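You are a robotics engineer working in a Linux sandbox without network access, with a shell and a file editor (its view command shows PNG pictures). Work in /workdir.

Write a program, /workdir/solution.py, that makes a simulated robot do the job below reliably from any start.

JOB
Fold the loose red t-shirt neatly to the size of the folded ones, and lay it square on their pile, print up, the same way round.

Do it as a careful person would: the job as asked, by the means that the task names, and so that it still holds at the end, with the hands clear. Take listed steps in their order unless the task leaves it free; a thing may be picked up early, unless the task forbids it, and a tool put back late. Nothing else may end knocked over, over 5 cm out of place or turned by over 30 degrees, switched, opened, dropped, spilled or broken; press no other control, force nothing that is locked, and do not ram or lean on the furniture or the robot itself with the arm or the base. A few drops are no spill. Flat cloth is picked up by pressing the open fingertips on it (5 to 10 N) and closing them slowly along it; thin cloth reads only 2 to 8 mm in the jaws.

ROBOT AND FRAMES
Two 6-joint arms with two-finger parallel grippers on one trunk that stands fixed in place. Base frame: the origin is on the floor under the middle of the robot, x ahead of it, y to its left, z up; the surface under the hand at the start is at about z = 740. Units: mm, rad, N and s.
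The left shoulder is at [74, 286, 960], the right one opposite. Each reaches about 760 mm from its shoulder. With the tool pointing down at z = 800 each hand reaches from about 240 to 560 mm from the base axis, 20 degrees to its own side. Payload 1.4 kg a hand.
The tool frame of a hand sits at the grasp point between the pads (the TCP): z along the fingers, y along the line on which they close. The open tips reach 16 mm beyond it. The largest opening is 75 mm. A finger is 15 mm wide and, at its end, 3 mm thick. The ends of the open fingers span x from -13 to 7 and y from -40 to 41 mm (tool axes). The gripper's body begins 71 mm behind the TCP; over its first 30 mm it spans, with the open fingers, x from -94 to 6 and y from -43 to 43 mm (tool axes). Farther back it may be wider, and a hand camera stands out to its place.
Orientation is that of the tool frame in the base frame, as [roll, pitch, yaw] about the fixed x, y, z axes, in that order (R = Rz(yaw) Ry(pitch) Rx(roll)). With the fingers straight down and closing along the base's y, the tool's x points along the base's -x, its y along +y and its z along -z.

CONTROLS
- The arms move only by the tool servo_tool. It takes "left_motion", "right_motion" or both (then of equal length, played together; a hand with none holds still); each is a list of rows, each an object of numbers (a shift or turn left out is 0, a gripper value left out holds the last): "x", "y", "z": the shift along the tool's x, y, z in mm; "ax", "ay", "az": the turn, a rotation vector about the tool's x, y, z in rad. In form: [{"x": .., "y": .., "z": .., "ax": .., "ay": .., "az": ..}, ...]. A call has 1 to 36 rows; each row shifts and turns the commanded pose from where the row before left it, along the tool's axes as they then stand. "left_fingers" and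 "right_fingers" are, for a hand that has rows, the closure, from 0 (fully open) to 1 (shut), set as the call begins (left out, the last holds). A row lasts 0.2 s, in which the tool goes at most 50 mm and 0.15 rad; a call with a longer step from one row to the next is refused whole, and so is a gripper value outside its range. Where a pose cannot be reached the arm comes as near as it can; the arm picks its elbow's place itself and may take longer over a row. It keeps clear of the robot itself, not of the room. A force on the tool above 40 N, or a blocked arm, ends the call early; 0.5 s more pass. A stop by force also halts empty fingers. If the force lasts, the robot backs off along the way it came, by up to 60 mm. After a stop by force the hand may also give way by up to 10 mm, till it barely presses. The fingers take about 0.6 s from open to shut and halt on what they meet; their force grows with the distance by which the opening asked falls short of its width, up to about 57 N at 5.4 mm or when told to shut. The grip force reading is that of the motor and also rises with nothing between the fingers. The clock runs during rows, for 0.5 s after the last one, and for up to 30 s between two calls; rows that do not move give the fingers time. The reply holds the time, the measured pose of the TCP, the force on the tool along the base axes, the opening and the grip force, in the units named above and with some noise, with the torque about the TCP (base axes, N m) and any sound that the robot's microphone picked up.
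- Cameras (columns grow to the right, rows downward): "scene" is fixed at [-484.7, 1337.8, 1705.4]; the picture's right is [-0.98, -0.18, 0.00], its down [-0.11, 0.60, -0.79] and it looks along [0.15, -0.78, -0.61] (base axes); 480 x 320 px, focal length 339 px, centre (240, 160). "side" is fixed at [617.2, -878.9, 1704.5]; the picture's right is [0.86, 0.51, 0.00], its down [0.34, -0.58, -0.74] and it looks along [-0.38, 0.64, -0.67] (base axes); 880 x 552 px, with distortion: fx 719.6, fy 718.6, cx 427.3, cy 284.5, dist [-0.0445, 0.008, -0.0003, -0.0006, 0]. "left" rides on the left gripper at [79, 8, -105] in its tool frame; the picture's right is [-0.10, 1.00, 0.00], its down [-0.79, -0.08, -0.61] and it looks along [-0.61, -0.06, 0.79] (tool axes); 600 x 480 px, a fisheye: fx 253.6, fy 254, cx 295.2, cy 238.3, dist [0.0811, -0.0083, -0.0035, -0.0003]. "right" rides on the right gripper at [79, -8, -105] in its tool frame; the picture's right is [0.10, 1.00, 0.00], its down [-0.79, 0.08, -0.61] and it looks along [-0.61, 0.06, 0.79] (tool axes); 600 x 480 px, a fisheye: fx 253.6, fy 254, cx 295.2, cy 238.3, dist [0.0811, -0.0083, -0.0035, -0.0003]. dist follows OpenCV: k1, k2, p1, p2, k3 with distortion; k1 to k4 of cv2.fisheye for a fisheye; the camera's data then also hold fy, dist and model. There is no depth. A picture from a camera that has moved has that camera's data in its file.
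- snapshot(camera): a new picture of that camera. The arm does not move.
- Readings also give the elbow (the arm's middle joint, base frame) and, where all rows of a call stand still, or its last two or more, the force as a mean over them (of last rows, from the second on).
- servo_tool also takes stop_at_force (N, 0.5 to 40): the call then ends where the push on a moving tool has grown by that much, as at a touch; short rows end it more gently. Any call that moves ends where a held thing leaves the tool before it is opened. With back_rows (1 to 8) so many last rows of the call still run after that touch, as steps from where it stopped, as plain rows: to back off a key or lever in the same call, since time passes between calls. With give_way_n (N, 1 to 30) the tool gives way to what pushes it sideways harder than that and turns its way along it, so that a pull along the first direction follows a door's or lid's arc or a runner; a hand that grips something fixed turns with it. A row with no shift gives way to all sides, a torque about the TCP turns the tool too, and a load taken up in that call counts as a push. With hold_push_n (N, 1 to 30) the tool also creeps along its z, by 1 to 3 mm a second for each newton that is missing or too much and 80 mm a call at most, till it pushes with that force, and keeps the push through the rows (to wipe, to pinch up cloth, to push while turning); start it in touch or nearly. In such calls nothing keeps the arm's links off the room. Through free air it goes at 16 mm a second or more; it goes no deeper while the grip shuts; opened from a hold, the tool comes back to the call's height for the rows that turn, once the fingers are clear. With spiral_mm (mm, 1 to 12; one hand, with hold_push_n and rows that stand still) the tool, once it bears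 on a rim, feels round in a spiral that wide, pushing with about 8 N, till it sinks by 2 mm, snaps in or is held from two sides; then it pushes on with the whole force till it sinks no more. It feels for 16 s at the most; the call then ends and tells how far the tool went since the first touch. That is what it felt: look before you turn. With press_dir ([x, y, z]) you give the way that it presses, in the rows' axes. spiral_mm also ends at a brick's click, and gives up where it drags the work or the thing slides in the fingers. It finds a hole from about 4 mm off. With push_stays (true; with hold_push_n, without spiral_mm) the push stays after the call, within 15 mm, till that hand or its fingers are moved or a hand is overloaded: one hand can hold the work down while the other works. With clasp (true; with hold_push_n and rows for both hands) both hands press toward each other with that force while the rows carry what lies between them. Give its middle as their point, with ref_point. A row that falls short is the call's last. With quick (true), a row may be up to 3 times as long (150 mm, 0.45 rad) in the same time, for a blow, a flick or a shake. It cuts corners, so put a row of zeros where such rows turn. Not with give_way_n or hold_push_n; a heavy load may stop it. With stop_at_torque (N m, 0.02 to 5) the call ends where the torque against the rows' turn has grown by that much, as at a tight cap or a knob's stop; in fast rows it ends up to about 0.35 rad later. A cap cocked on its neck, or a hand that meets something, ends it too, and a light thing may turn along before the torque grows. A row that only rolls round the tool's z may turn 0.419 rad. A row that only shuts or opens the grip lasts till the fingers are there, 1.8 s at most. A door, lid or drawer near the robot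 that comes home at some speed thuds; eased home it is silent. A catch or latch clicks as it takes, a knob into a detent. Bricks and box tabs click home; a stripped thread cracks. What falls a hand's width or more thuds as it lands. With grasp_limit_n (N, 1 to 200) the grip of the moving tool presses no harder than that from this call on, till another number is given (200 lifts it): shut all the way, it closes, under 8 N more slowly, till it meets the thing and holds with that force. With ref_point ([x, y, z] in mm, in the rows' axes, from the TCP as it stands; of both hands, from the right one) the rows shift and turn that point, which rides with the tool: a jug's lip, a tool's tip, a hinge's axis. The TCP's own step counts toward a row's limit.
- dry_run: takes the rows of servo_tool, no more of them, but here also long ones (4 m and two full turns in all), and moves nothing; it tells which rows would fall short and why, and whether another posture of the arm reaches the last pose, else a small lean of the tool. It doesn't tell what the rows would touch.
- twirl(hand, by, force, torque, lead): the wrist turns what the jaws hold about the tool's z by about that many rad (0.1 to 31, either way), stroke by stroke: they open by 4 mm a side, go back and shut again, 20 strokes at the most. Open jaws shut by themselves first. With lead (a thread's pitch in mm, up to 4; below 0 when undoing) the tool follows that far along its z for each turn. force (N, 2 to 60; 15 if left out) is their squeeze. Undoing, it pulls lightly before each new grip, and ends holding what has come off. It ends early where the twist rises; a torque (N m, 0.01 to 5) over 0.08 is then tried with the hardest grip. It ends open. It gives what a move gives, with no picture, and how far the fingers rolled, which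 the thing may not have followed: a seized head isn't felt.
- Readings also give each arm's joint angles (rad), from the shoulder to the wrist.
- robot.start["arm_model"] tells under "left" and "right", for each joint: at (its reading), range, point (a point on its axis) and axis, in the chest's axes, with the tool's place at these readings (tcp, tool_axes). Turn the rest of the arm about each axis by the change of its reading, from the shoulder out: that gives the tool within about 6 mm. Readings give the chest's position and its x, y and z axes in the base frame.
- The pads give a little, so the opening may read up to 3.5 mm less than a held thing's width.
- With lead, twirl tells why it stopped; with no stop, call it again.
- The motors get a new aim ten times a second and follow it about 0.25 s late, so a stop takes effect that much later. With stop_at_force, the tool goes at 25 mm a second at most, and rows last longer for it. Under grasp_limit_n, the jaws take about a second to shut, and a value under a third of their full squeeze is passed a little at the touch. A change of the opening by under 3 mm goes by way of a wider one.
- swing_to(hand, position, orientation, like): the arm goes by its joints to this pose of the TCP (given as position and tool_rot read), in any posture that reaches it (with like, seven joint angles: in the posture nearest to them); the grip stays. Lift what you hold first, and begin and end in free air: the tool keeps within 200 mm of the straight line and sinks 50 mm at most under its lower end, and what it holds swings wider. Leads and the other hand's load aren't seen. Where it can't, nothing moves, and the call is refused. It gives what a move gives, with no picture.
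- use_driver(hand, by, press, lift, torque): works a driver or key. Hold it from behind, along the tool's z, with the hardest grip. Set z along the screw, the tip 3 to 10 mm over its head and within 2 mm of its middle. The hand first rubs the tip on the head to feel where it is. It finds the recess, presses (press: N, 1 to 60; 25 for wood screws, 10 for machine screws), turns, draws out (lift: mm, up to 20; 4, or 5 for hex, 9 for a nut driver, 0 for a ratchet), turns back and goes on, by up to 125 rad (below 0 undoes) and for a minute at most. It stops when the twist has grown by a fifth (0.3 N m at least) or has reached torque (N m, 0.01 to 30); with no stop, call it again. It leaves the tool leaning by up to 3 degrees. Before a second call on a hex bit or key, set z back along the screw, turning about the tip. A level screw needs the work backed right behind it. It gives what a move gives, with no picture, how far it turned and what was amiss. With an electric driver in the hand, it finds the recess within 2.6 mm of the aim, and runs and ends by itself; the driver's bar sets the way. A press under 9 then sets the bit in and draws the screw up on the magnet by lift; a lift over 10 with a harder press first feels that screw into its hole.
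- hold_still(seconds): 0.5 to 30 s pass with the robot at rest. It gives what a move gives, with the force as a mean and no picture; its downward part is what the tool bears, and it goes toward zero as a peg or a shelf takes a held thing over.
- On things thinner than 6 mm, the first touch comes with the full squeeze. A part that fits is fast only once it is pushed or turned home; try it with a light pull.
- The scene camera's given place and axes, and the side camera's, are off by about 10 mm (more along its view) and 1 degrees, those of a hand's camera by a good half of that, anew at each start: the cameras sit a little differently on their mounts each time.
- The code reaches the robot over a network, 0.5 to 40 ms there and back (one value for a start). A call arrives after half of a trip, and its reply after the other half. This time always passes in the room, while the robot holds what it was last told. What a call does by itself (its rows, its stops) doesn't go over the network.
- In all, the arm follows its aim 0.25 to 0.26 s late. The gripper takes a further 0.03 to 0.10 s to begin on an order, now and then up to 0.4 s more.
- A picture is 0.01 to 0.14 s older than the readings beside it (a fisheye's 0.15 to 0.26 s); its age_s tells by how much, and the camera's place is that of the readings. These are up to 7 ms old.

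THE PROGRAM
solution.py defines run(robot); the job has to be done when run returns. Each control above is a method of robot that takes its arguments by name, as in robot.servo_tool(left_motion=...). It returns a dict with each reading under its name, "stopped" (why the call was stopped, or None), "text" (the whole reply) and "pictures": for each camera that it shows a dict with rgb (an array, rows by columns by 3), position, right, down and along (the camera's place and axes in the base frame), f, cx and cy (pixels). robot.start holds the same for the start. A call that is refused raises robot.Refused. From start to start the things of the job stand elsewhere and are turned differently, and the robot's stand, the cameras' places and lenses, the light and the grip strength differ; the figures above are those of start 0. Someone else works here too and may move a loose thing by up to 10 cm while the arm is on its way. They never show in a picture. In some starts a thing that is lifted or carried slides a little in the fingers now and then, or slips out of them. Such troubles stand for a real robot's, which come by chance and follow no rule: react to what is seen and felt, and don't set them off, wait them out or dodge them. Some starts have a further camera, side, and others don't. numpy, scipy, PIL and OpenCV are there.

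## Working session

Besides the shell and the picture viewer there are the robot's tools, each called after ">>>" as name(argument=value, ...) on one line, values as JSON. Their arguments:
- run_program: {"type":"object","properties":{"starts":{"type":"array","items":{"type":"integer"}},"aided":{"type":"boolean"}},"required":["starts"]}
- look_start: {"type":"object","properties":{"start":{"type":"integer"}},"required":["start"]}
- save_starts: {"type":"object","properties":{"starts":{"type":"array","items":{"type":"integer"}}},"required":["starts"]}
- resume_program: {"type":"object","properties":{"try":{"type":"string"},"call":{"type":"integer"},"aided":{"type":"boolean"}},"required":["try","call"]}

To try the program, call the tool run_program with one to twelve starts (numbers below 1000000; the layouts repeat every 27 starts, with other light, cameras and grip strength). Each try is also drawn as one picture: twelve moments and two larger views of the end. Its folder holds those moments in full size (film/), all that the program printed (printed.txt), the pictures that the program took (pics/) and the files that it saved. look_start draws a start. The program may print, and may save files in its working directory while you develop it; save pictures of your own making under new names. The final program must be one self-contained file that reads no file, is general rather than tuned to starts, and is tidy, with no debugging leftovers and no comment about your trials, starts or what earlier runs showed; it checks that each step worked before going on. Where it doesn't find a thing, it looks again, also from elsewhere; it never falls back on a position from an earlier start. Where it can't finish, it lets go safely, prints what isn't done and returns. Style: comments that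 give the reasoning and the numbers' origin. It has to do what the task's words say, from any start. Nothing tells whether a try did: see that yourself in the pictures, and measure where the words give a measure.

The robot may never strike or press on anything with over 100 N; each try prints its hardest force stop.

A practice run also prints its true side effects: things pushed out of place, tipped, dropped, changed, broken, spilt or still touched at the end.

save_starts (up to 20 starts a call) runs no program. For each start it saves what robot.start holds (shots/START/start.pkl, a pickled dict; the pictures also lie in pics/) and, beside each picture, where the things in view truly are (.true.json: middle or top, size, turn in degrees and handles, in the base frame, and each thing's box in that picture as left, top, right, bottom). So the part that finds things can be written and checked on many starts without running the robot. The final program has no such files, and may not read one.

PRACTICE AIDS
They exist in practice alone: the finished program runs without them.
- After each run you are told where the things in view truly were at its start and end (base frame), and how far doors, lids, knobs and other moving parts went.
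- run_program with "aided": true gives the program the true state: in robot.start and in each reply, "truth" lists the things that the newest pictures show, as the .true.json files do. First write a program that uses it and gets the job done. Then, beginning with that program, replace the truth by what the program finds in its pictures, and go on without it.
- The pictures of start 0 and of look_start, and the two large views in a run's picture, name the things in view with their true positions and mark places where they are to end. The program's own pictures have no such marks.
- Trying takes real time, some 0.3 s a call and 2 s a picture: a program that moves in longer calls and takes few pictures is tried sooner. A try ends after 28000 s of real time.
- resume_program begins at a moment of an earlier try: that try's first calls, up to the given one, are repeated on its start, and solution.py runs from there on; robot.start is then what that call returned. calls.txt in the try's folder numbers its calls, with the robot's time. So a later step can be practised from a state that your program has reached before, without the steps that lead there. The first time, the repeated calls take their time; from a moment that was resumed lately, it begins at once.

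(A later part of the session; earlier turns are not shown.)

```bash
cd /workdir && cat dev/p4_job.py
```

```text
# ---------------------------------------------------------------- the job

# Places to look from, for the left hand and mirrored for the right: fingertips' x, y, z, yaw, tilt.
SURVEY = (335, 290, 1085, -42, 30)
CLOSER = (380, 220, 1040, -50, 22)
WIDER = (350, 420, 1085, -10, 25)
# High and low, near and far and turned both ways, so that each joint's error shows.
CALIBRATION = ((290, 150, 980, 0, 0), (380, 150, 880, -5, 0), (540, 150, 850, -75, 0), (300, 170, 830, -85, 0),
               (430, 170, 860, 40, 0), (400, 140, 820, -30, 0), (470, 190, 1020, -30, 20), CLOSER, SURVEY)
STRIP, PACKET = 12.0, 20.0      # heights at which the outline is seen after the long folds and after the cross fold
PILE = 42.0         # height of the pile: two folded shirts of 21 mm
RIM = 4.0           # the rounded rim makes the pile look so much smaller all round than it is
TOLERANCE = 25.0    # how far the job lets the shirt's size and edges differ from the pile's


class Job:
    def __init__(self, robot):
        self.hands = Hands(robot)
        self.patch, self.level = None, CLOTH    # the shirt's outline as last seen, and the height it is seen at
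        self.shirt = self.strip = None          # its frame as a spread shirt, and as a strip after the long folds
        self.width = None                       # of the strip
        self.grips = {}                         # where the hands have taken it for the first fold
        self.pile = self.size = None            # frame (u toward the collar), length and width of the folded ones
        self.free = None                        # the span in y of the free table
        self.front = self.back = None           # the x of its edges
        self.report = ""

    # ---- looking

    def look_from(self, place):
        x, y, z, yaw, tilt = place
        self.hands.travel({hand: (np.array([x, y * SIDE[hand], z]), down(yaw * SIDE[hand], tilt)) for hand in HANDS})
        return self.hands.look()

    def look_down(self, centre):
        """Two pictures of the right hand from either side of a spot, its camera 0.33 m over the pile."""
        hands, views = self.hands, []
        outward = bearing(centre - hands.arms["right"].base)
        for yaw in (outward + 65, outward - 65):
            hands.travel({"right": (at(centre + 20 * heading(yaw), 255), down(yaw))}, gap=OPEN)
            views += hands.look(["right"])
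        return views

    def see(self, near):
        """Find the shirt's outline from above, looking from more places while part of it is out of view."""
        views = []
        for place in (CLOSER, SURVEY, WIDER):
            views += self.look_from(place)
            # It covers at least half a folded shirt's area, and lies to the right of the tape gun.
            found = [patch for patch in patches(views, self.level) if patch.area > 20000 and patch.centre[1] < self.free[1]]
            if found:
                self.patch = max(found, key=lambda patch: patch.depth(near))
                # Near the wall, the cloth itself hides the table behind it.
                if (self.patch.seen | (self.patch.points[:, 0] > self.back - 30)).mean() > 0.8:
                    return
        raise Trouble("the shirt is not wholly to be seen")

    def survey(self):
        """Calibrate arms and cameras on the shirt, and find what stands round it."""
        hands, views = self.hands, []
        for place in (SURVEY,) + CALIBRATION:
            views += self.look_from(place)
        before, after = patches(views[:2]), patches(views[-2:])
        if not before or not after or np.linalg.norm(before[0].centre - after[0].centre) > 12:
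            raise Trouble("the shirt is not to be seen lying still")
        sides = ConvexHull(before[0].points).equations
        misfits = calibrate(views, hands.arms, lambda p, margin: (p @ sides[:, :2].T + sides[:, 2]).max(1) < margin + 20)
        for hand in HANDS:
            hands.adopt(hand, hands.sent[hand])
        if np.median(misfits) > 1.5:
            raise Trouble("the pictures of the shirt do not agree")
        views = views[-4:] + self.look_from(WIDER)
        self.front, self.back = table_span(views)
        if self.front > 300 or self.back < self.front + 500:    # the folds need this much depth within reach
            raise Trouble("the table is not wholly to be seen")
        shirt, *others = patches(views)
        # Of the other red things with table round them, the pile stands on the right and the tape gun on the left.
        others = sorted((patch for patch in others if patch.seen.mean() > 0.2), key=lambda patch: -patch.seen.sum())
        right = [patch for patch in others if patch.centre[1] < shirt.centre[1]]
        left = [patch for patch in others if patch.centre[1] > shirt.centre[1] and patch.centre[0] < self.front + 450]
        if not right:
            raise Trouble("the pile is not to be seen")
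        # The gun's roll of tape stands out 20 mm beyond its red handle.
        self.free = right[0].points[:, 1].max(), min([patch.points[:, 1].min() - 20 for patch in left] + [480])
        self.find_pile(np.array([right[0].centre[0], self.free[0] - 110]))
        self.patch = shirt

    def find_pile(self, near):
        """Measure the pile from right above, where its height does not shift its outline."""
        for _ in range(3):
            patch = patch_near(self.look_down(near), near, PILE - 4)
            near, aside = patch.centre, np.linalg.norm(patch.centre - near)
            if aside < 40 and patch.seen.mean() > 0.6:
                pile, size = packet_in(patch)
                if self.pile and np.abs(size - self.size).max() > TOLERANCE:
                    raise Trouble("the shirt lies partly on the pile")
                self.pile, self.size = pile, size
                return
        raise Trouble("the pile is not wholly to be seen")

    def middle(self, wanted, right, left):
        """The y nearest to the wanted one with so much free table to either side; the pile's side counts first."""
        return max(min(wanted, self.free[1] - left), self.free[0] + right)

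    # ---- touching

    def approach(self, spots, gap, count, only=None):
        """Bring the hands over their spots and look again.

        Returns the spots, shifted with the outline near them, or only along a given direction."""
        self.hands.travel({hand: (at(xy, Hands.TRAVEL), R) for hand, (xy, R) in spots.items()}, gap)
        shifted = {}
        for view in self.hands.look(spots):
            xy, R = spots[view.hand]
            shift = drift(self.patch, patch_near([view], xy, self.level), xy, count)
            if shift is None or np.linalg.norm(shift) > 40:
                raise Trouble("the shirt does not lie where it was seen")
            shifted[view.hand] = xy + (shift if only is None else only * (shift @ only)), R
        return shifted

    def pinch(self, spots, gap, force=5, only=None):
        """Pinch up the cloth. Returns where each hand took it, or None if one holds nothing."""
        spots = self.approach(spots, gap, 70, only)
        empty = self.hands.pinch(spots, gap, force, 0.5 * (self.level - CLOTH))
        return None if empty else {hand: xy for hand, (xy, R) in spots.items()}

    def held(self, hands):
        if not all(self.hands.holds(hand) for hand in hands):
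            raise Trouble("the cloth slipped out of the fingers")

    def slide(self, start, goal, spots, pivot, yaws):
        """Press on spots (u, v) of the cloth and slide it from one frame to another: the table is slippery."""
        def track(t):
            frame = between(start, goal, t, pivot)
            return {hand: (frame(*spot), down(yaws[hand] + wrap(goal.angle - start.angle) * t)) for hand, spot in spots.items()}
        self.approach(track(0.0), 16, 150)
        self.hands.touch(track(0.0), 16, 3, self.level - CLOTH)
        self.hands.wipe(track, 3)
        self.hands.lift_off(spots, 25)
        self.see(goal(*pivot))

    def let_go(self):
        """Lower what the hands hold till it lies, open them and draw them up."""
        hands = self.hands
        for hand in HANDS:
            x, y, z = hands.aim[hand][0]
            with suppress(Trouble):
                if hands.holds(hand):
                    hands.move({hand: [((x, y, min(z, TABLE + 70)), None)]}, step=25)
            with suppress(Trouble):
                hands.stay([hand], gap=30)
        places = {hand: hands.aim[hand][0] for hand in HANDS}
        for hand in sorted(HANDS, key=lambda hand: -places[hand][2]) * 2:       # twice, as one may be in the other's way
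            if hand in places:
                x, y, z = places[hand]
                with suppress(Trouble):
                    hands.move({hand: [((x, y + aside * SIDE[hand], max(z, TABLE + up)), None) for aside, up in ((15, 70), (70, 130))]})
                    del places[hand]

    @contextmanager
    def carrying(self):
        """Where a carry is cut short, let go: the look after it tells whether the fold was made."""
        try:
            yield
        except Trouble as trouble:
            print("Letting go early: %s." % trouble)
            self.let_go()

    # ---- first long fold

    def first_fold(self):
        self.bring_near()
        self.take_shoulder()
        self.open_hem()
        self.take_hem()
        self.turn_over()

    def bring_near(self):
        """Turn the collar toward the right hand, so that each hand reaches one end of the shirt's right side."""
        shoulder = 515 + max(0, self.front - 200), self.middle(-190, 75, 500)
        goal = Frame(Frame(shoulder, -55)(30, 100), -55)
        self.shirt, matched = find_shirt(self.patch)
        # Less than 480 of the outline's 1800 mm leaves the shirt's place in doubt.
        if matched < 480 or not len(self.patch.print):
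            raise Trouble("the shirt does not lie spread out with its print up")
        for _ in range(3):
            self.shirt, matched = fit_shirt(self.patch, self.shirt, lambda u, v: (u > -300) & (v < 60), (40, 30, 20, 14, 10, 10))
            if matched < 250:
                raise Trouble("the shirt is crumpled")
            turned = wrap(goal.angle - self.shirt.angle)
            if abs(turned) < 9 and np.linalg.norm(self.shirt(-30, -100) - goal(-30, -100)) < 30:
                return
            # Spots far apart on a diagonal draw the cloth between them round instead of rucking it.
            self.slide(self.shirt, goal, {"left": (-275, 122), "right": (-80, -135)}, (-210, 0),
                       {"left": -25 - turned / 2, "right": 25 - turned / 2})
            self.shirt = goal
        raise Trouble("the shirt does not slide into reach")

    def take_shoulder(self):
        """Pinch the right shoulder half the pile's width from the neck, where the crease is to begin."""
        top, _ = fit_shirt(self.patch, self.shirt, lambda u, v: (u > -100) & (v < 110), (25, 18, 12, 10))
        spot = top(-33, -self.size[1] / 2 - 4)      # 22 mm below the seam, so that the whole fingertips bear on cloth
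        # The hand begins rolled far to the left, as it has to turn to the right with the shirt.
        self.grips = self.pinch({"right": (spot, self.hands.upright("right", spot, top.angle + 172))}, 30)
        if not self.grips:
            raise Trouble("the shoulder was not caught")

    def open_hem(self):
        """Wipe a folded-over corner of the hem open while the right hand holds the shirt by its shoulder."""
        hands, shoulder, R = self.hands, self.grips["right"], self.hands.aim["right"][1]
        for wipes in range(4):
            shirt, patch = self.shirt, self.patch
            corner = shirt(HEM[0], -HEM[1])
            missing = -patch.depth(corner)
            if missing < 14 or (wipes > 1 and missing < 45):    # a small dog-ear falls open as the shirt hangs
                return
            if wipes == 3:
                raise Trouble("the hem does not open")
            if missing < 45:
                start = shirt(-300, -115)
            else:
                # The flap's tip is the corner's mirror image in the edge that cuts it off.
                u, v = shirt.local(patch.points).T
                inside = patch.seen & (u < -200) & (u > HEM[0] + 15) & (v > 25 - HEM[1]) & (v < 60)
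                tip = mirrored(corner, line_through(patch.points[inside], bearing(patch.normals[inside].mean(0))))
                start = tip + 24 * shirt.u + 16 * shirt.v
            end = shirt(HEM[0] - 28, -122)
            way = unit(end - start)
            # The hands work 150 mm apart here, so they lean away from each other.
            hands.move({"right": [(at(shoulder, 28), lean(R, way, 32))]})

            def track(t):
                return {"left": (start + (end - start) * t, down(bearing(-way), 7 - 27 * min(1, 2 * t)))}
            hands.touch(track(0.0), 30, 2)
            hands.wipe(track, 2, stops=(0.5, 1.0))
            hands.lift_off(["left"], 30)
            self.held(["right"])
            shirt = Frame(Frame(shoulder, shirt.angle)(33, 105), shirt.angle)
            hands.move({"left": [(at(shirt(-330, -40), 230), down(shirt.angle, 0))], "right": [(at(shoulder, 12), R)]})
            self.patch = patch_near(hands.look(["left"]), shirt(-300, -50), CLOTH)
            self.shirt, _ = fit_shirt(self.patch, shirt, lambda u, v: u < -230)

    def take_hem(self):
        """Pinch the hem where the crease is to end."""
        hands = self.hands
        hem = straight_edge(self.patch, self.shirt, np.array([-1.0, 0]), (-150, -50))
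        side = straight_edge(self.patch, self.shirt, np.array([0, -1.0]), (-390, -250))
        # The pinch gathers 25 mm of the side's width, and the crease forms beyond that.
        crease = Frame(side(self.size[1] / 2 - HEM[1] + 25, 0), side.angle)
        # Front and back together read 3 mm and more in the jaws. The front alone would hang in pleats.
        for inset, least in ((26, 2.95), (32, 2.95), (38, 2.95), (30, 2.0)):
            spot = crossing(Frame(hem(-inset, 0), hem.angle), crease)
            grip = self.pinch({"left": (spot, hands.upright("left", spot, bearing(self.grips["right"] - spot)))}, 46, 6)
            if grip and hands.reading["left_finger_gap"] > least:
                self.grips.update(grip)
                return
            hands.stay(["left"], gap=46)
        raise Trouble("the hem was not caught")

    def turn_over(self):
        """Lift the shirt by its crease till it hangs at the table's front, and draw it away onto its face."""
        hands, grips = self.hands, self.grips
        ridge = Frame((grips["left"] + grips["right"]) / 2, bearing(grips["right"] - grips["left"]))
        half = np.linalg.norm(grips["right"] - grips["left"]) / 2 + 4       # 4 mm more keep the crease taut
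        y, near = self.middle(0, 260, 260), max(225, self.front + 15)
        far = near + 385
        yaws = {hand: bearing(-hands.aim[hand][1][:2, 0]) for hand in HANDS}

        def poses(*way):
            return {hand: [(at(Frame(middle, angle)(-SIDE[hand] * half, 0), height), down(yaws[hand] + angle - ridge.angle))
                           for middle, angle, height in way] for hand in HANDS}
        # From the crease to the far cuff the shirt measures 360 mm.
        lift = poses((ridge.origin - [30, 0], ridge.angle - 10, 170), ((near + 75, y), -78, 300), ((near, y), -90, 372))
        # Sinking about as fast as it is drawn, the cloth lies down without sliding; the last stretch pulls it flat.
        lay = poses(((near + 30, y), -90, 342), ((near + 235, y), -90, 130), ((far - 35, y), -90, 22), ((far, y), -90, 14))
        hands.move(poses((ridge.origin, ridge.angle, 60)), step=30)
        self.held(HANDS)
        with self.carrying():
            with suppress(Trouble):     # however high it got, drawing it away is the flattest way to put it down
                hands.move(lift, step=35)
            hands.move(lay, step=30)
            hands.settle({hand: lay[hand][-1][0] - UP * 6 for hand in HANDS}, within=4)
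            self.held(HANDS)
            hands.stay(HANDS, gap=26)
        self.shirt = Frame((far - 90, y - half - 28), -90)
        self.see(self.shirt(-210, 0))
        self.shirt, matched = fit_shirt(self.patch, self.shirt, lambda u, v: v < 80)
        if matched < 350 or len(self.patch.print) > 400:    # the open side's outline is 1050 mm long
            raise Trouble("the shirt did not come to lie flat on its face")

    # ---- second long fold

    def second_fold(self):
        """Fold the near side in by its cuff and hem corner, so that the collar lies midway between the creases."""
        hands, patch = self.hands, self.patch
        self.shirt = shirt = fit_shirt(patch, self.shirt, lambda u, v: v < 80)[0]
        crease = straight_edge(patch, shirt, np.array([0, 1.0]), (-380, -50))
        collar, _ = fit_shirt(patch, shirt, lambda u, v: (u > -40) & (v < 75), (20, 12, 10))
        # The strip is made no wider than the pile: the two halves of the cross fold never quite coincide.
        width = np.clip(-2 * crease.local(collar.origin)[0], self.size[1] - 8, self.size[1] + 2)
        line = Frame(crease(-width, 0), crease.angle)
        sleeve, _ = fit_shirt(patch, shirt, lambda u, v: (u > -190) & (v < -150), (30, 20, 12, 10))
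        side, _ = fit_shirt(patch, shirt, lambda u, v: (u < -260) & (v < 0), (30, 20, 12, 10))
        inward = {"right": unit(sleeve.v - 0.27 * sleeve.u), "left": side.v}
        # With 32 mm between them, one finger stands on the cloth and the other scoops its edge off the table.
        along = [side(HEM[0] + u, 4 - HEM[1]) for u in (17, 30, 45, 60)]    # farther from a corner that is turned under
        spots = {"right": sleeve(CUFF[0], -CUFF[1]) + 10 * inward["right"],
                 "left": next((spot for spot in along if patch.depth(spot) > -5), along[0])}
        if min(patch.depth(spot) for spot in spots.values()) < -12:
            raise Trouble("the sleeve or the side does not lie open")
        spots = self.pinch({hand: (spot, hands.upright(hand, spot, bearing(inward[hand]) - 90 * SIDE[hand]))
                            for hand, spot in spots.items()}, 32)
        if not spots:
            raise Trouble("the side was not caught")
        # Each hand ends short of its spot's mirror image by the cloth that the fold and the pinch take up.
        short = {"left": 30, "right": 46}
        paths = {hand: arc(spots[hand], mirrored(spots[hand], line) - short[hand] * line.u, hands.aim[hand][1]) for hand in HANDS}
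        with self.carrying():
            hands.follow(paths, step=28)
            hands.settle({hand: paths[hand][-1][0] for hand in HANDS}, within=4)
            self.held(HANDS)
            hands.stay(HANDS, gap=26)
            # The pinched edge still points back; the opened fingers stroke it over.
            hands.move({hand: [(hands.aim[hand][0] + np.r_[22 * crease.u, 2], None)] for hand in HANDS}, step=12)
        self.level = STRIP
        self.see(shirt(-210, 0))
        self.strip, (_, width) = rectangle(self.patch, shirt.angle)
        if width > self.size[1] + 2 * TOLERANCE:
            self.level = CLOTH
            raise Trouble("the side did not stay folded in")

    # ---- cross fold

    def turn_strip(self):
        """Slide the strip round till its collar faces the robot: it then points the pile's way once folded."""
        for _ in range(3):
            self.strip, (length, self.width) = rectangle(self.patch, self.strip.angle)
            if length < -HEM[0] - 40:
                raise Trouble("the strip does not lie flat")
            goal = Frame((max(238, self.front + 15) + length / 2, self.middle(0, 260, 0)), 180)
            turned = wrap(goal.angle - self.strip.angle)
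            if abs(turned) < 9 and np.linalg.norm(self.strip.origin - goal.origin) < 30:
                return
            # The right hand presses on the bare back below the collar, clear of the cuffs that could catch a finger.
            self.slide(self.strip, goal, {"left": (-130, -50), "right": (178, 0)}, (0, 0),
                       {"left": -80 - turned, "right": -25 - turned})
            self.strip = goal
        raise Trouble("the strip does not slide into reach")

    def take_corner(self, hand):
        """Pinch all layers at one end of the strip's shoulder line. Returns the spot."""
        strip, points = self.strip, self.strip.local(self.patch.points)
        side = points[points[:, 0] > points[:, 0].max() - 80, 1] * -SIDE[hand]
        v = -SIDE[hand] * (np.percentile(side, 90) - 17)
        edge = points[np.abs(points[:, 1] - v) < 4, 0].max()
        # The left hand shades the end for the right one, whose close look therefore counts only sideways.
        # Close looks find that end some 5 mm farther out than the overview does.
        only, more, tilt = (None, 0, 0) if hand == "left" else (strip.v, 5, 12)
        for bite in (38, 43, 48):       # how far the inner finger reaches over the edge; the outer stands 7 mm off it
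            spot = strip(edge + more - (bite - 7) / 2, v)
            if self.pinch({hand: (spot, lean(down(strip.angle + 90 * SIDE[hand], tilt), -strip.u, 6))}, bite + 7, 7, only):
                return spot
            self.hands.stay([hand], gap=30)
        raise Trouble("a shoulder was not caught")

    def cross_fold(self):
        """Roll the shoulders over onto the hem, which brings print and collar up."""
        self.turn_strip()
        hands, strip = self.hands, self.strip
        # Two upright hands do not fit side by side: the left one pinches first and leans far out of the way.
        spots = {"left": self.take_corner("left")}
        hands.move({"left": [(at(spots["left"], 16), down(strip.angle + 90, 42))]})
        spots["right"] = self.take_corner("right")
        # The grips go twice the packet's length, less the cloth beyond them and in the fold.
        far = 2 * self.size[0] - 62
        middle = strip.local((spots["left"] + spots["right"]) / 2)[0]

        def pose(hand, gone, height, swing):
            u, v = strip.local(spots[hand])
            # The right hand takes more layers, which turns the lower half a little to the left: the upper half follows.
            share = gone / far
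            xy = strip(middle - gone + (u - middle) * (1 - 2 * share) - 4 * share * SIDE[hand], v - 2 * SIDE[hand] - 5 * share)
            return at(xy, height), lean(down(strip.angle + 90 * SIDE[hand], 24), -strip.u, swing)
        hands.move({hand: [pose(hand, 5, 40, 5)] for hand in HANDS}, step=30)
        self.held(HANDS)
        with self.carrying():
            # A low roll leaves the lower half its weight on the table, so that it is not dragged along.
            hands.move({hand: [pose(hand, 75, 70, -10), pose(hand, 0.58 * far, 70, -20), pose(hand, far - 60, 62, -15)]
                        for hand in HANDS}, step=30)
            # The arms trail their command at this reach; making that up beforehand lets both come down together.
            ends = {hand: pose(hand, far, 30, -15) for hand in HANDS}
            hands.move({hand: [(tip + hands.aim[hand][0] - hands.tip(hand), R)] for hand, (tip, R) in ends.items()}, step=25)
            self.held(HANDS)
            hands.stay(HANDS, gap=26)
            hands.move({hand: [(hands.aim[hand][0] + np.r_[-30 * strip.u, -14], None)] for hand in HANDS}, step=12)
        self.level = PACKET
        self.see(strip(-110, 0))
        # Seen aslant, raised shoulders make the packet look up to 40 mm larger than it is.
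        if len(self.patch.print) < 400 or (packet_in(self.patch)[1] > self.size + 40 + TOLERANCE).any():
            self.level = STRIP
            raise Trouble("the shoulders did not stay folded over")

    # ---- onto the pile

    def put_on_pile(self):
        """Draw the packet onto the pile by the corner between its fold and its right side, which holds all layers."""
        hands = self.hands
        self.find_pile(self.pile.origin)
        packet, _ = packet_in(self.patch)
        inward = unit(packet.u + packet.v)
        spot = self.patch.farthest(-inward) + 11 * inward       # the outer finger stands 12 mm off the corner
        grip = self.pinch({"right": (spot, lean(down(bearing(inward) - 90), inward, 16))}, 46)
        if not grip:
            raise Trouble("the packet was not caught")
        # The inner finger stays on the cloth as the jaws shut, so the grip comes to lie inside the corner.
        start = Frame(grip["right"] + 16 * inward, packet.angle)
        goal = Frame(self.pile(22 - self.size[0] / 2, 27 - self.width / 2), self.pile.angle)
        frames = trailing(start, goal)
        steps = [np.linalg.norm(b.origin - a.origin) for a, b in zip(frames, frames[1:])]
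        to_go = sum(steps) - np.r_[0, np.cumsum(steps)]
        # The cloth hangs 20 mm under the fingertips and the arm sags 15 mm. Held well over the pile,
        # the packet's underside is a ramp that slides up its rim instead of pushing it.
        heights = PILE + np.interp(to_go, (0, 25, 130, 330, 400), (18, 63, 68, 65, 30))
        path = [(at(frame.origin, z), lean(down(frame.angle - 45), frame.u + frame.v, 35)) for frame, z in zip(frames, heights)]
        hands.move({"right": path[:1]}, step=20)
        self.held(["right"])
        hands.follow({"right": path[1:]}, step=18)
        self.held(["right"])
        hands.settle({"right": path[-1][0]}, within=3)
        hands.stay(["right"], gap=36)
        hands.move({"right": [(hands.aim["right"][0] + np.r_[-25 * unit(self.pile.u + self.pile.v), 30], None)]})

    def pat(self, u, side, overhang):
        """Push an overhanging side (1 is the left, -1 the right) in with both fingers, up to the pile's rim."""
        hands, pile = self.hands, self.pile
        # The fingers' backs taper by 14 degrees; their other side is flat. Either lies 9 mm from their middle.
        R, rim = down(pile.angle - 90, 14 * (side > 0)), self.size[1] / 2 + RIM + 9
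        outside, inside = (at(pile(u, side * v), PILE - 22) for v in (rim + overhang + 18, rim))
        hands.travel({"right": (outside + UP * 8, R)}, gap=55, clear=PILE)
        hands.settle({"right": outside}, within=4)
        hands.move({"right": [(hands.aim["right"][0] + inside - outside, None)]}, step=8)
        hands.settle({"right": inside}, within=3)
        hands.move({"right": [(hands.aim["right"][0] + np.r_[30 * side * pile.v, 5], None)]}, step=15)

    def square_up(self):
        """Measure from above how the shirt lies on the pile, and pat it in where it overhangs."""
        for pats in range(4):
            stack = patch_near(self.look_down(self.pile.origin), self.pile.origin, PILE + 12)
            u, v = self.pile.local(stack.points).T
            over = np.abs(v) - self.size[1] / 2 - RIM
            worst = np.argsort(over)[-4]
            if pats == 3 or not 10 < over[worst] < 70:
                break
            there = (over > over[worst] - 8) & (v * v[worst] > 0)
            self.pat(np.clip(u[there].mean(), 55 - self.size[0] / 2, self.size[0] / 2 - 60), np.sign(v[worst]), over[worst])
        packet, size = packet_in(stack)
        beyond = max(over[worst], np.sort(np.abs(u))[-4] - self.size[0] / 2 - RIM)
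        turned = wrap(packet.angle - self.pile.angle)
        self.report = ("the shirt measures %.0f x %.0f mm on a pile of %.0f x %.0f mm, is turned by %.0f degrees "
                       "and reaches %.0f mm beyond the pile" % (*size, *(self.size + 2 * RIM), turned, max(beyond, 0)))
        if beyond > TOLERANCE or abs(turned) > 12 or np.abs(size - self.size - 2 * RIM).max() > TOLERANCE:
            raise Trouble(self.report)

    # ---- the whole

    def attempt(self, step, tries):
        """Do a step; where it does not work, let go, look again and begin it anew. Returns why it failed at first."""
        reasons = []
        while len(reasons) < tries:
            try:
                if reasons and self.patch:
                    self.see(self.patch.centre)
                step()
                return None
            except (Trouble, ValueError) as trouble:    # a fit fails where the outline lacks the part it needs
                reasons.append(trouble)
                self.let_go()
        return reasons[0]
```

```bash
cd /workdir && cat dev/p0_base.py dev/p1_view.py
```

```text
"""Fold the loose t-shirt and lay it on the pile of folded ones.

The shirt lies print up, and has to end with its sides folded behind and print and collar on top:
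  1. Both hands take it along the line of its right crease, lift it and lay it down on its face.
     The right side falls in behind, and a folded-over sleeve falls open.
  2. They fold the other side in by its cuff and hem.
  3. They turn the strip collar first to the robot, and roll the shoulders over onto the hem.
  4. The right hand draws the packet onto the pile by a corner.
Everything is measured with the hand cameras, which are first calibrated on the shirt itself.
Lengths are in mm; angles are in degrees, except for joint angles and rotation vectors.
"""
import time
from contextlib import contextmanager, suppress

import cv2
import numpy as np
from scipy.spatial import ConvexHull, cKDTree
from scipy.spatial.transform import Rotation

HANDS = ("left", "right")
SIDE = {"left": 1.0, "right": -1.0}     # sign of each arm's y
TABLE = 740.0                           # height of the table top
TIP = np.array([-3.0, 0.0, 16.0])       # middle between the ends of the fingers, in tool axes
OPEN = 75.0                             # largest opening of the jaws
UP = np.array([0.0, 0.0, 1.0])


# ---------------------------------------------------------------- geometry

def turn(vector):
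    return cv2.Rodrigues(np.asarray(vector, float))[0]


def turn_of(R):
    return Rotation.from_matrix(R).as_rotvec()


def unit(v):
    v = np.asarray(v, float)
    return v / np.maximum(np.linalg.norm(v, axis=-1, keepdims=True), 1e-9)


def heading(degrees):
    return np.array([np.cos(np.radians(degrees)), np.sin(np.radians(degrees))])


def bearing(v):
    return float(np.degrees(np.arctan2(v[1], v[0])))


def wrap(degrees):
    return (degrees + 180.0) % 360.0 - 180.0


def at(xy, height):
    return np.array([xy[0], xy[1], TABLE + height], float)


def down(yaw=0.0, tilt=0.0):
    """Fingers down and closing across the yaw; tilt swings their ends toward the yaw."""
    return turn(UP * np.radians(yaw)) @ turn([0, -np.radians(tilt), 0]) @ np.diag([-1.0, 1.0, -1.0])


def lean(R, toward, degrees):
    """R with the fingers' ends swung toward a level direction."""
    return turn(np.cross(unit([toward[0], toward[1], 0.0]), UP) * np.radians(degrees)) @ R


def blend(a, b, t):
    """The pose a share t of the way from a to b."""
    return a[0] + (b[0] - a[0]) * t, a[1] @ turn(turn_of(a[1].T @ b[1]) * t)


class Frame:
    """Level axes: u along the angle, v to its left."""

    def __init__(self, origin, angle):
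        self.origin, self.angle = np.array(origin, float), float(angle)
        self.u, self.v = heading(angle), heading(angle + 90)

    def __call__(self, u, v):
        return self.origin + np.multiply.outer(u, self.u) + np.multiply.outer(v, self.v)

    def local(self, points):
        return (np.asarray(points)[..., :2] - self.origin) @ np.array([self.u, self.v]).T


# ---------------------------------------------------------------- the arms' geometry

class Arm:
    """One arm's kinematics, with the errors of its joint readings and of its camera's mount."""

    # Expected size of the errors: six joint zeros (rad), sag of the three pitch joints
    # (rad per N m), turn (rad) and shift (mm) of the camera on the hand, shift (mm) of the whole arm.
    SPREAD = np.r_[[0.008] * 3, [0.04] * 3, [0.002] * 3, [0.012] * 3, [4.0] * 3, [8.0] * 3]

    def __init__(self, model, chest):
        self.used = used = [i for i, axis in enumerate(model["axis"]) if np.any(axis)]
        self.q0 = np.array(model["at"])[used]
        self.axis = unit(np.array(model["axis"])[used])
        self.point = P = np.array(model["point"])[used] + chest
        self.range = np.array(model["range"])[used]
        self.tcp, self.R0 = np.array(model["tcp"]) + chest, np.array(model["tool_axes"]).T
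        self.base = P[0, :2]
        wrist = P[5] + self.axis[5] * ((P[4] - P[5]) @ self.axis[5])    # where the last two axes meet
        self.wrist = self.R0.T @ (wrist - self.tcp)
        self.links = [np.linalg.norm(P[1, :2] - self.base), np.linalg.norm(P[2] - P[1]),
                      np.linalg.norm(P[3] - P[2]), np.linalg.norm(wrist - P[3])]
        self.bend0 = self.q0[3] - self.posture(self.tcp, self.R0)[1]
        self.error = np.zeros(len(self.SPREAD))
        self.table_blue = 0.05          # how blue the table looks to this hand's camera; its pictures raise it

    def chain(self, q):
        """TCP, tool axes, and every joint's point and axis at these angles."""
        R, t, points, axes = np.eye(3), np.zeros(3), [], []
        for axis, point, angle in zip(self.axis, self.point, q - self.q0):
            points.append(R @ point + t)
            axes.append(R @ axis)
            step = turn(axis * angle)
            t, R = t + R @ (point - step @ point), R @ step
        return R @ self.tcp + t, R @ self.R0, np.array(points), np.array(axes)

    def angles(self, tcp, R, q):
        """The joint angles near q that give this pose."""
        for _ in range(12):
            p, Q, points, axes = self.chain(q)
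            miss = np.r_[tcp - p, 200 * turn_of(R @ Q.T)]
            if np.abs(miss).max() < 0.5:
                break
            J = np.vstack([np.cross(axes, p - points).T, 200 * axes.T])
            q = q + np.clip(np.linalg.solve(J.T @ J + 20 * np.eye(6), J.T @ miss), -0.5, 0.5)
        return q

    def correction(self, q, error=None):
        """Shift of the TCP and turn of the hand from where they are read to where they are."""
        error = self.error if error is None else error
        p, R, points, axes = self.chain(q)
        # Rough masses (kg) of upper arm, forearm, wrist and hand; the fitted sag takes up their scale.
        masses = ((0.7, (points[1] + points[2]) / 2), (0.8, (points[2] + points[3]) / 2), (0.4, points[4]), (0.8, points[5]))
        torque = [sum(np.cross(c - points[j], -UP) @ axes[j] * m * 0.0098 for m, c in masses[j - 1:]) for j in (1, 2, 3)]
        p2, R2 = self.chain(q + error[:6] + np.r_[0, error[6:9] * torque, 0, 0])[:2]
        return p2 - p + error[15:], R2 @ R.T

    def posture(self, tcp, R):
        """Shoulder-to-wrist span, wrist bend and hand roll that this pose asks for."""
        offset, upper, fore, last = self.links
        c = tcp + R @ self.wrist
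        out = np.append(unit(c[:2] - self.base), 0.0)
        pitch = np.arctan2(R[:, 2] @ out, -R[2, 2])
        r = np.linalg.norm(c[:2] - self.base) - offset - last * np.sin(pitch)
        h = c[2] + last * np.cos(pitch) - self.point[1, 2]
        span = np.hypot(r, h)
        rise = np.arctan2(h, r) - np.arccos(np.clip((fore**2 + span**2 - upper**2) / (2 * fore * span), -1, 1))
        hinge = out * np.cos(pitch) + UP * np.sin(pitch)
        return span, rise - pitch, np.arctan2(hinge @ R[:, 1], -hinge @ R[:, 0])

    def lean_needed(self, tip, R):
        """Least outward lean (degrees) that keeps the elbow and the wrist off their limits."""
        for degrees in range(0, 80, 2):
            Q = lean(R, tip[:2] - self.base, degrees)
            span, bend, _ = self.posture(tip - Q @ TIP, Q)
            if span < self.links[1] + self.links[2] - 12 and abs(bend + self.bend0) < self.range[3, 1] - 0.05:
                return degrees
        return 80

    def within_roll(self, tip, R):
        """R, rolled back by as much as it would take the last joint past its limit."""
        limit = self.range[5, 1] - 0.08
        for _ in range(2):      # the wrist lies off the tool's axis, so rolling shifts it a little
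            roll = self.posture(tip - R @ TIP, R)[2]
            R = R @ turn(UP * (np.clip(roll, -limit, limit) - roll))
        return R


# ---------------------------------------------------------------- pictures

RED = 0.15          # (R - G) / (R + G) is about 0.35 on the shirts and below 0 on the table
CLOTH = 5.5         # height at which the outline of flat cloth is seen
APEX = np.array([5.5, 2.1, 16.0])   # the corner of a finger's end that its camera sees (y from the jaw's face)
# A finger's cross-sections as (z, x from, x to, thickness); they fix what it hides.
FINGER = ((16, -13, 5, 3), (-20, -22, 6, 14), (-55, -40, 6, 34), (-75, -40, 6, 34))


class View:
    """A hand camera's picture with the readings that go with it."""

    def __init__(self, hand, arm, picture, reading):
        self.hand, self.arm, self.lens = hand, arm, picture
        self.rgb = picture["rgb"]
        self.q = np.array(reading[hand + "_joint angles"])[arm.used]
        self.tcp = np.array(reading[hand + "_position"], float)
        self.tool = Rotation.from_euler("xyz", reading[hand + "_tool_rot"]).as_matrix()
        self.gap = reading[hand + "_finger_gap"]
        axes = Rotation.from_matrix(np.array([picture[k] for k in ("right", "down", "along")]).T).as_matrix()
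        self.mount = self.tool.T @ (np.asarray(picture["position"]) - self.tcp), self.tool.T @ axes
        self.own = np.zeros(6)          # what this one picture is off by beyond the arm's errors
        self.place()
        colour = cv2.GaussianBlur(self.rgb.astype(np.float32), (0, 0), 0.9)
        r, g, b = cv2.split(colour)
        self.red = (r - g) / (r + g + 14)
        self.light = g
        # The table is the bluest large thing in view, by 0.05 to 0.2 as the camera's colour cast has it.
        blue = (b - r) / (b + r + 14)
        arm.table_blue = max(arm.table_blue, np.percentile(np.where(self.unhidden() & (g > 30), blue, -1), 90))
        self.blue = blue - (0.65 * arm.table_blue - 0.025)      # above 0 on the table, below on grey and white

    def mounted(self, error):
        return self.mount[0] + error[12:15], turn(error[9:12]) @ self.mount[1]

    def pose(self, error=None):
        error = self.arm.error if error is None else error
        shift, rotation = self.arm.correction(self.q, error)
        position, axes = self.mounted(error)
        tool = rotation @ self.tool
        return self.tcp + shift + tool @ position + self.own[3:], turn(self.own[:3]) @ tool @ axes

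    def place(self):
        self.position, self.axes = self.pose()

    def pixels(self, rays):
        """Fisheye projection of directions in camera axes."""
        k, across = self.lens["dist"], np.hypot(rays[..., 0], rays[..., 1]) + 1e-9
        t = np.minimum(np.arctan2(across, rays[..., 2]), 1.5)
        scale = t * (1 + t**2 * (k[0] + t**2 * (k[1] + t**2 * (k[2] + t**2 * k[3])))) / across
        return np.stack([self.lens["cx"] + self.lens["f"] * scale * rays[..., 0],
                         self.lens["cy"] + self.lens["fy"] * scale * rays[..., 1]], -1)

    def rays(self, pixels):
        k = self.lens["dist"]
        a = (pixels - [self.lens["cx"], self.lens["cy"]]) / [self.lens["f"], self.lens["fy"]]
        t = bent = np.linalg.norm(a, axis=-1, keepdims=True) + 1e-9
        for _ in range(8):
            t = bent / (1 + t**2 * (k[0] + t**2 * (k[1] + t**2 * (k[2] + t**2 * k[3]))))
        return np.concatenate([a * np.sin(t) / bent, np.cos(t)], -1)

    def project(self, points):
        return self.pixels((points - self.position) @ self.axes)

    def ground(self, rays, height):
        """Where rays (camera axes) meet the level plane at this height over the table."""
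        d = rays @ self.axes.T
        return self.position[:2] + d[..., :2] * ((TABLE + height - self.position[2]) / np.minimum(d[..., 2], -1e-3))[..., None]

    def on_hand(self, points, error=None):
        """Pixels of points given in tool axes."""
        position, axes = self.mounted(self.arm.error if error is None else error)
        return self.pixels((points - position) @ axes)

    def unhidden(self):
        """Mask of the pixels inside the lens's circle that the hand itself does not cover."""
        hidden = np.zeros(self.rgb.shape[:2], np.uint8)
        for side in (-1, 1):
            corners = [[x, side * (self.gap / 2 + y), z] for z, x0, x1, w in FINGER for x in (x0, x1) for y in (0, w)]
            cv2.fillConvexPoly(hidden, cv2.convexHull(self.on_hand(np.array(corners, float)).astype(np.int32)), 1)
        top = int(self.on_hand(np.array([6.0, 0.0, -55.0]))[1])
        hidden[top:] = 1
        margin = 5 if self.arm.error.any() else 13      # the camera's mount is 10 px off until calibrated
        hidden = cv2.dilate(hidden, cv2.getStructuringElement(cv2.MORPH_ELLIPSE, (2 * margin + 1,) * 2))
        lens = np.zeros_like(hidden)
        cv2.circle(lens, (int(self.lens["cx"]), int(self.lens["cy"])), 292, 1, -1)
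        lens[:3] = lens[:, :3] = lens[:, -3:] = 0
        return (lens > 0) & (hidden == 0)

    def brown(self):
        """Mask of wood and card: reddish too, but (G - B) / (R - B) is about 0.3 on them and 0.1 on the cloth."""
        r, g, b = cv2.split(cv2.GaussianBlur(self.rgb.astype(np.float32), (0, 0), 2))
        yellow = (g - b) / np.maximum(r - b, 10)
        reddish = cv2.erode((self.red > RED).astype(np.uint8), np.ones((5, 5), np.uint8)) > 0
        brown = reddish & (yellow > np.percentile(np.r_[yellow[reddish], 1], 10) + 0.12)
        return cv2.dilate(cv2.erode(brown.astype(np.uint8), np.ones((7, 7), np.uint8)), np.ones((13, 13), np.uint8)) > 0

    def edges(self):
        """Rays to the red's border, rays a pixel farther out, and whether table (else print) lies there."""
        def sample(image, p):
            return cv2.remap(image.astype(np.float32), p[None].astype(np.float32), None, cv2.INTER_LINEAR)[0]
        mask = cv2.morphologyEx((self.red > RED).astype(np.uint8), cv2.MORPH_OPEN, np.ones((3, 3), np.uint8))
        found = [c[::2, 0] for c in cv2.findContours(mask, cv2.RETR_LIST, cv2.CHAIN_APPROX_NONE)[0] if len(c) > 12]
        p = np.vstack(found + [np.zeros((1, 2))]).astype(float)
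        smooth = cv2.GaussianBlur(np.clip(self.red, -0.1, 0.4), (0, 0), 1.3)
        out = -unit(np.c_[sample(cv2.Sobel(smooth, -1, 1, 0), p), sample(cv2.Sobel(smooth, -1, 0, 1), p)])
        inner, outer = sample(self.red, p - 3 * out), sample(self.red, p + 3 * out)
        for _ in range(2):      # slide each point to where the redness is halfway between its sides
            slope = np.maximum(sample(self.red, p - out) - sample(self.red, p + out), 0.04) / 2
            p += out * np.clip((sample(self.red, p) - (inner + outer) / 2) / slope, -1, 1)[:, None]
        lighter = sample(self.light, p + 2 * out) / (sample(self.light, p - 3 * out) + 1)
        table = (sample(self.blue, p + 4 * out) > -0.015) & (sample(self.light, p + 4 * out) > 18)
        white = ~table & (lighter > 1.5) & (sample(self.light, p + 2 * out) > 110)
        keep = (table | white) & (inner > RED + 0.03) & (sample(self.unhidden(), p) > 0.99) & (sample(self.blue, p - 3 * out) < -0.05)
        return self.rays(p[keep]), self.rays((p + out)[keep]), table[keep]


def fingertips(views):
    """Pixels of both fingers' ends. Only the fingers stay dark in every one of a hand's pictures."""
    bright = np.max([v.rgb.max(2) for v in views], 0).astype(np.float32)
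    tips = []
    for side in (-1, 1):
        x, y = views[0].on_hand(APEX * [1, side, 1] + [0, side * views[0].gap / 2, 0]).astype(int)
        window = bright[y - 30:y + 45, x - 35:x + 35]
        dark = (window < (np.percentile(window, 8) + np.median(window[:12])) / 2).astype(np.uint8)
        _, label, stats, _ = cv2.connectedComponentsWithStats(dark)
        rows, columns = np.nonzero(label == 1 + np.argmax(stats[1:, cv2.CC_STAT_AREA]))
        end = rows <= rows.min() + 2
        tips.append([x - 35 + columns[end].mean(), y - 30 + rows.min() - 0.5])
    return np.array(tips)


def calibrate(views, arms, region):
    """Fit the arms' errors so that all pictures put the shirt's outline and print in the same place.

    Returns each picture's median misfit in mm."""
    size = len(Arm.SPREAD)
    first = {hand: i * size for i, hand in enumerate(HANDS)}
    spread = np.r_[Arm.SPREAD, Arm.SPREAD, np.tile([0.003] * 3 + [0.7] * 3, len(views))]
    edges = [v.edges() for v in views]
    seen = {hand: fingertips([v for v in views if v.hand == hand]) for hand in HANDS}
    for gate in (45, 35, 25, 18, 12, 8, 6, 4, 4, 3, 3):
        state = np.r_[arms["left"].error, arms["right"].error, np.concatenate([v.own for v in views])]
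        H, g = np.diag(spread**-2), -state / spread**2
        clouds = []
        for i, (view, (rays, beyond, table)) in enumerate(zip(views, edges)):
            # How the camera turns and shifts with each unknown.
            moves = np.zeros((6, len(state)))
            moves[:, 2 * size + 6 * i:2 * size + 6 * i + 6] = np.eye(6)
            for k, step in enumerate(np.diag(Arm.SPREAD * 0.05)):
                position, axes = view.pose(view.arm.error + step)
                moves[:, first[view.hand] + k] = np.r_[turn_of(axes @ view.axes.T), position - view.position] / step[k]
            # The hands are read right to a few millimetres, whatever their turn.
            arm_only = moves.copy()
            arm_only[:, 2 * size:] = arm_only[:, first[view.hand] + 9:first[view.hand] + 15] = 0
            shift = view.arm.correction(view.q)[0]
            J = arm_only[3:] + np.cross(arm_only[:3].T, view.tcp + shift - view.position).T
            H += J.T @ J * 0.05
            g -= J.T @ shift * 0.05
            p = view.ground(rays, CLOTH)
            reach = np.c_[p - view.position[:2], np.full(len(p), TABLE + CLOTH - view.position[2])]
            use = (np.linalg.norm(reach[:, :2], axis=1) < -1.6 * reach[:, 2]) & region(p, gate + 15) & (table | (gate <= 8))
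            along = view.ground(unit(rays + 0.004 * np.cross(rays, unit(beyond - rays))), CLOTH) - p
            normal = unit(along[:, ::-1] * [1, -1])
            pixel = ((view.ground(beyond, CLOTH) - p) * normal).sum(1)
            normal *= np.sign(pixel)[:, None]
            parallax = (reach[:, :2] * normal).sum(1) / -reach[:, 2]
            lifted = np.c_[normal, parallax]
            J = np.c_[np.cross(reach, lifted), lifted]
            clouds.append([x[use] for x in (p, normal, table, J, pixel, parallax)] + [moves])
        keys = [np.c_[p, gate * 1.5 * normal, 1e3 * table] for p, normal, table, *_ in clouds]
        misfits = [[] for _ in views]
        for b, (pb, nb, _, Jb, sb, hb, mb) in enumerate(clouds):
            tree = cKDTree(keys[b])
            for a, (pa, na, table, Ja, sa, ha, ma) in enumerate(clouds):
                if a == b or min(len(pa), len(pb)) < 20:
                    continue
                distance, j = tree.query(keys[a], distance_upper_bound=gate + 2)
                i = np.nonzero(np.isfinite(distance))[0]
                j = j[i]
                miss = ((pa[i] - pb[j]) * unit(na[i] + nb[j])).sum(1)
                # Folded edges stand up to 10 mm higher than flat ones, so unlike viewing angles count less.
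                noise = 0.3 + 0.25 * (sa[i]**2 + sb[j]**2) + (np.where(table[i], 4, 1) * (ha[i] - hb[j]))**2 + (gate / 4)**2 * (gate > 4)
                weight = 0.3 / len(views) / (noise + miss**2)
                J, moves = np.c_[Ja[i], -Jb[j]], np.vstack([ma, mb])
                H += moves.T @ (J.T * weight @ J) @ moves
                g -= moves.T @ (J.T @ (weight * miss))
                misfits[a].append(np.abs(miss))
        for hand in HANDS:
            view = next(v for v in views if v.hand == hand)
            ends = np.array([APEX * [1, side, 1] + [0, side * view.gap / 2, 0] for side in (-1, 1)])
            now = view.on_hand(ends).ravel()
            J = np.zeros((4, len(state)))
            for k, step in enumerate(np.diag(Arm.SPREAD * 0.05)):
                J[:, first[hand] + k] = (view.on_hand(ends, view.arm.error + step).ravel() - now) / step[k]
            H += J.T @ J
            g += J.T @ (seen[hand].ravel() - now)
        state += np.linalg.solve(H, g)
        for hand in HANDS:
            arms[hand].error = state[first[hand]:first[hand] + size].copy()
        for view, own in zip(views, state[2 * size:].reshape(-1, 6)):
            view.own = own.copy()
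            view.place()
    return [np.median(np.concatenate(m + [[9.0]])) for m in misfits]


GRID = 2.0                                              # mm per cell of the plan of the table
PLAN_X, PLAN_Y = np.arange(80, 900, GRID), np.arange(-760, 640, GRID)


def densify(polygon, spacing=3.0):
    """Evenly spaced points of a closed anticlockwise polygon, and its outward normals there."""
    closed = np.vstack([polygon, polygon[:1]])
    length = np.r_[0, np.cumsum(np.linalg.norm(np.diff(closed, axis=0), axis=1))]
    s = np.arange(0, length[-1], spacing)
    points = np.c_[np.interp(s, length, closed[:, 0]), np.interp(s, length, closed[:, 1])]
    along = unit(np.roll(points, -2, 0) - np.roll(points, 2, 0))
    return points, along[:, ::-1] * [1, -1]


class Patch:
    """One connected red area on the table: its outline, and the cells of white print in it."""

    def __init__(self, contour, white, table):
        corner = [PLAN_X[0], PLAN_Y[0]]
        polygon = contour[:, 0, ::-1] * GRID + corner
        if cv2.contourArea(polygon.astype(np.float32), oriented=True) < 0:
            polygon = polygon[::-1]
        points, self.normals = densify(np.mean([np.roll(polygon, k, 0) for k in (-1, 0, 1)], 0))
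        self.points = points + self.normals * GRID / 2       # contours run through the border cells' middles
        inside = cv2.drawContours(np.zeros(white.shape, np.uint8), [contour], -1, 1, -1)
        cells = np.argwhere(inside) * GRID + corner
        self.area, self.centre = len(cells) * GRID**2, cells.mean(0)
        # White specks along the outline are glare on its edge, not print.
        self.print = np.argwhere(cv2.erode(inside, np.ones((7, 7), np.uint8)) & white) * GRID + corner
        # Where no table shows beyond the outline and its shadow, it is only the end of the view.
        beyond = np.array([(self.points + mm * self.normals - corner) / GRID for mm in (5, 9, 14)])
        beyond = np.clip(beyond, 0, np.array(table.shape) - 1).astype(int)
        self.seen = table[beyond[..., 0], beyond[..., 1]].any(0)

    def farthest(self, direction):
        reach = self.points @ unit(direction)
        return self.points[reach > reach.max() - 1.5].mean(0)

    def depth(self, point):
        """Distance of a point from the outline, positive inside."""
        return cv2.pointPolygonTest(self.points.astype(np.float32), (float(point[0]), float(point[1])), True)


def plan(views, height):
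    """Masks over the plan's cells at this height: red, bare table and white print."""
    cells = np.stack(np.meshgrid(PLAN_X, PLAN_Y, [TABLE + height], indexing="ij"), -1)[:, :, 0]
    red, table, white = np.zeros((3,) + cells.shape[:2], bool)
    for view in views:
        pixels = view.project(cells).astype(np.float32)
        redness, blueness, light, free = (cv2.remap(image.astype(np.float32), pixels, None, cv2.INTER_LINEAR)
                                          for image in (view.red, view.blue, view.light, view.unhidden() & ~view.brown()))
        free = (free > 0.99) & (np.linalg.norm(cells[..., :2] - view.position[:2], axis=-1) < 2.2 * (view.position[2] - TABLE))
        is_red, is_blue = free & (redness > RED), free & (redness < RED) & (blueness > 0)
        if not is_red.any() or not is_blue.any():
            continue
        red |= is_red
        white |= free & ~is_red & (blueness < 0.02) & (light > 1.6 * np.median(light[is_red]))
        table |= is_blue & (light > 0.4 * np.median(light[is_blue]))
    return red, table, white


def patches(views, height=CLOTH):
    """The red areas that the views show, largest first, as seen at this height over the table."""
    red, table, white = plan(views, height)
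    # A raised edge hides the table behind it from one side only: what any view shows as table is table.
    cloth, kernel = (red & ~table).astype(np.uint8), np.ones((3, 3), np.uint8)
    cloth = cv2.morphologyEx(cv2.morphologyEx(cloth, cv2.MORPH_CLOSE, kernel), cv2.MORPH_OPEN, kernel)
    contours = cv2.findContours(cloth, cv2.RETR_EXTERNAL, cv2.CHAIN_APPROX_NONE)[0]
    found = [Patch(c, white, table) for c in contours if cv2.contourArea(c) * GRID**2 > 4000]
    return sorted(found, key=lambda patch: -patch.area)


def table_span(views):
    """The x at which the table top begins and ends."""
    red, table, _ = plan(views, 0.0)
    top = cv2.morphologyEx((red | table).astype(np.uint8), cv2.MORPH_OPEN, np.ones((7, 7), np.uint8))
    _, label, stats, _ = cv2.connectedComponentsWithStats(top)
    top = (label == 1 + np.argmax(stats[1:, cv2.CC_STAT_AREA]))[:, np.abs(PLAN_Y) < 400]
    top = top[:, top.any(0)]
    return float(np.median(PLAN_X[np.argmax(top, 0)])), float(np.median(PLAN_X[::-1][np.argmax(top[::-1], 0)]))
```

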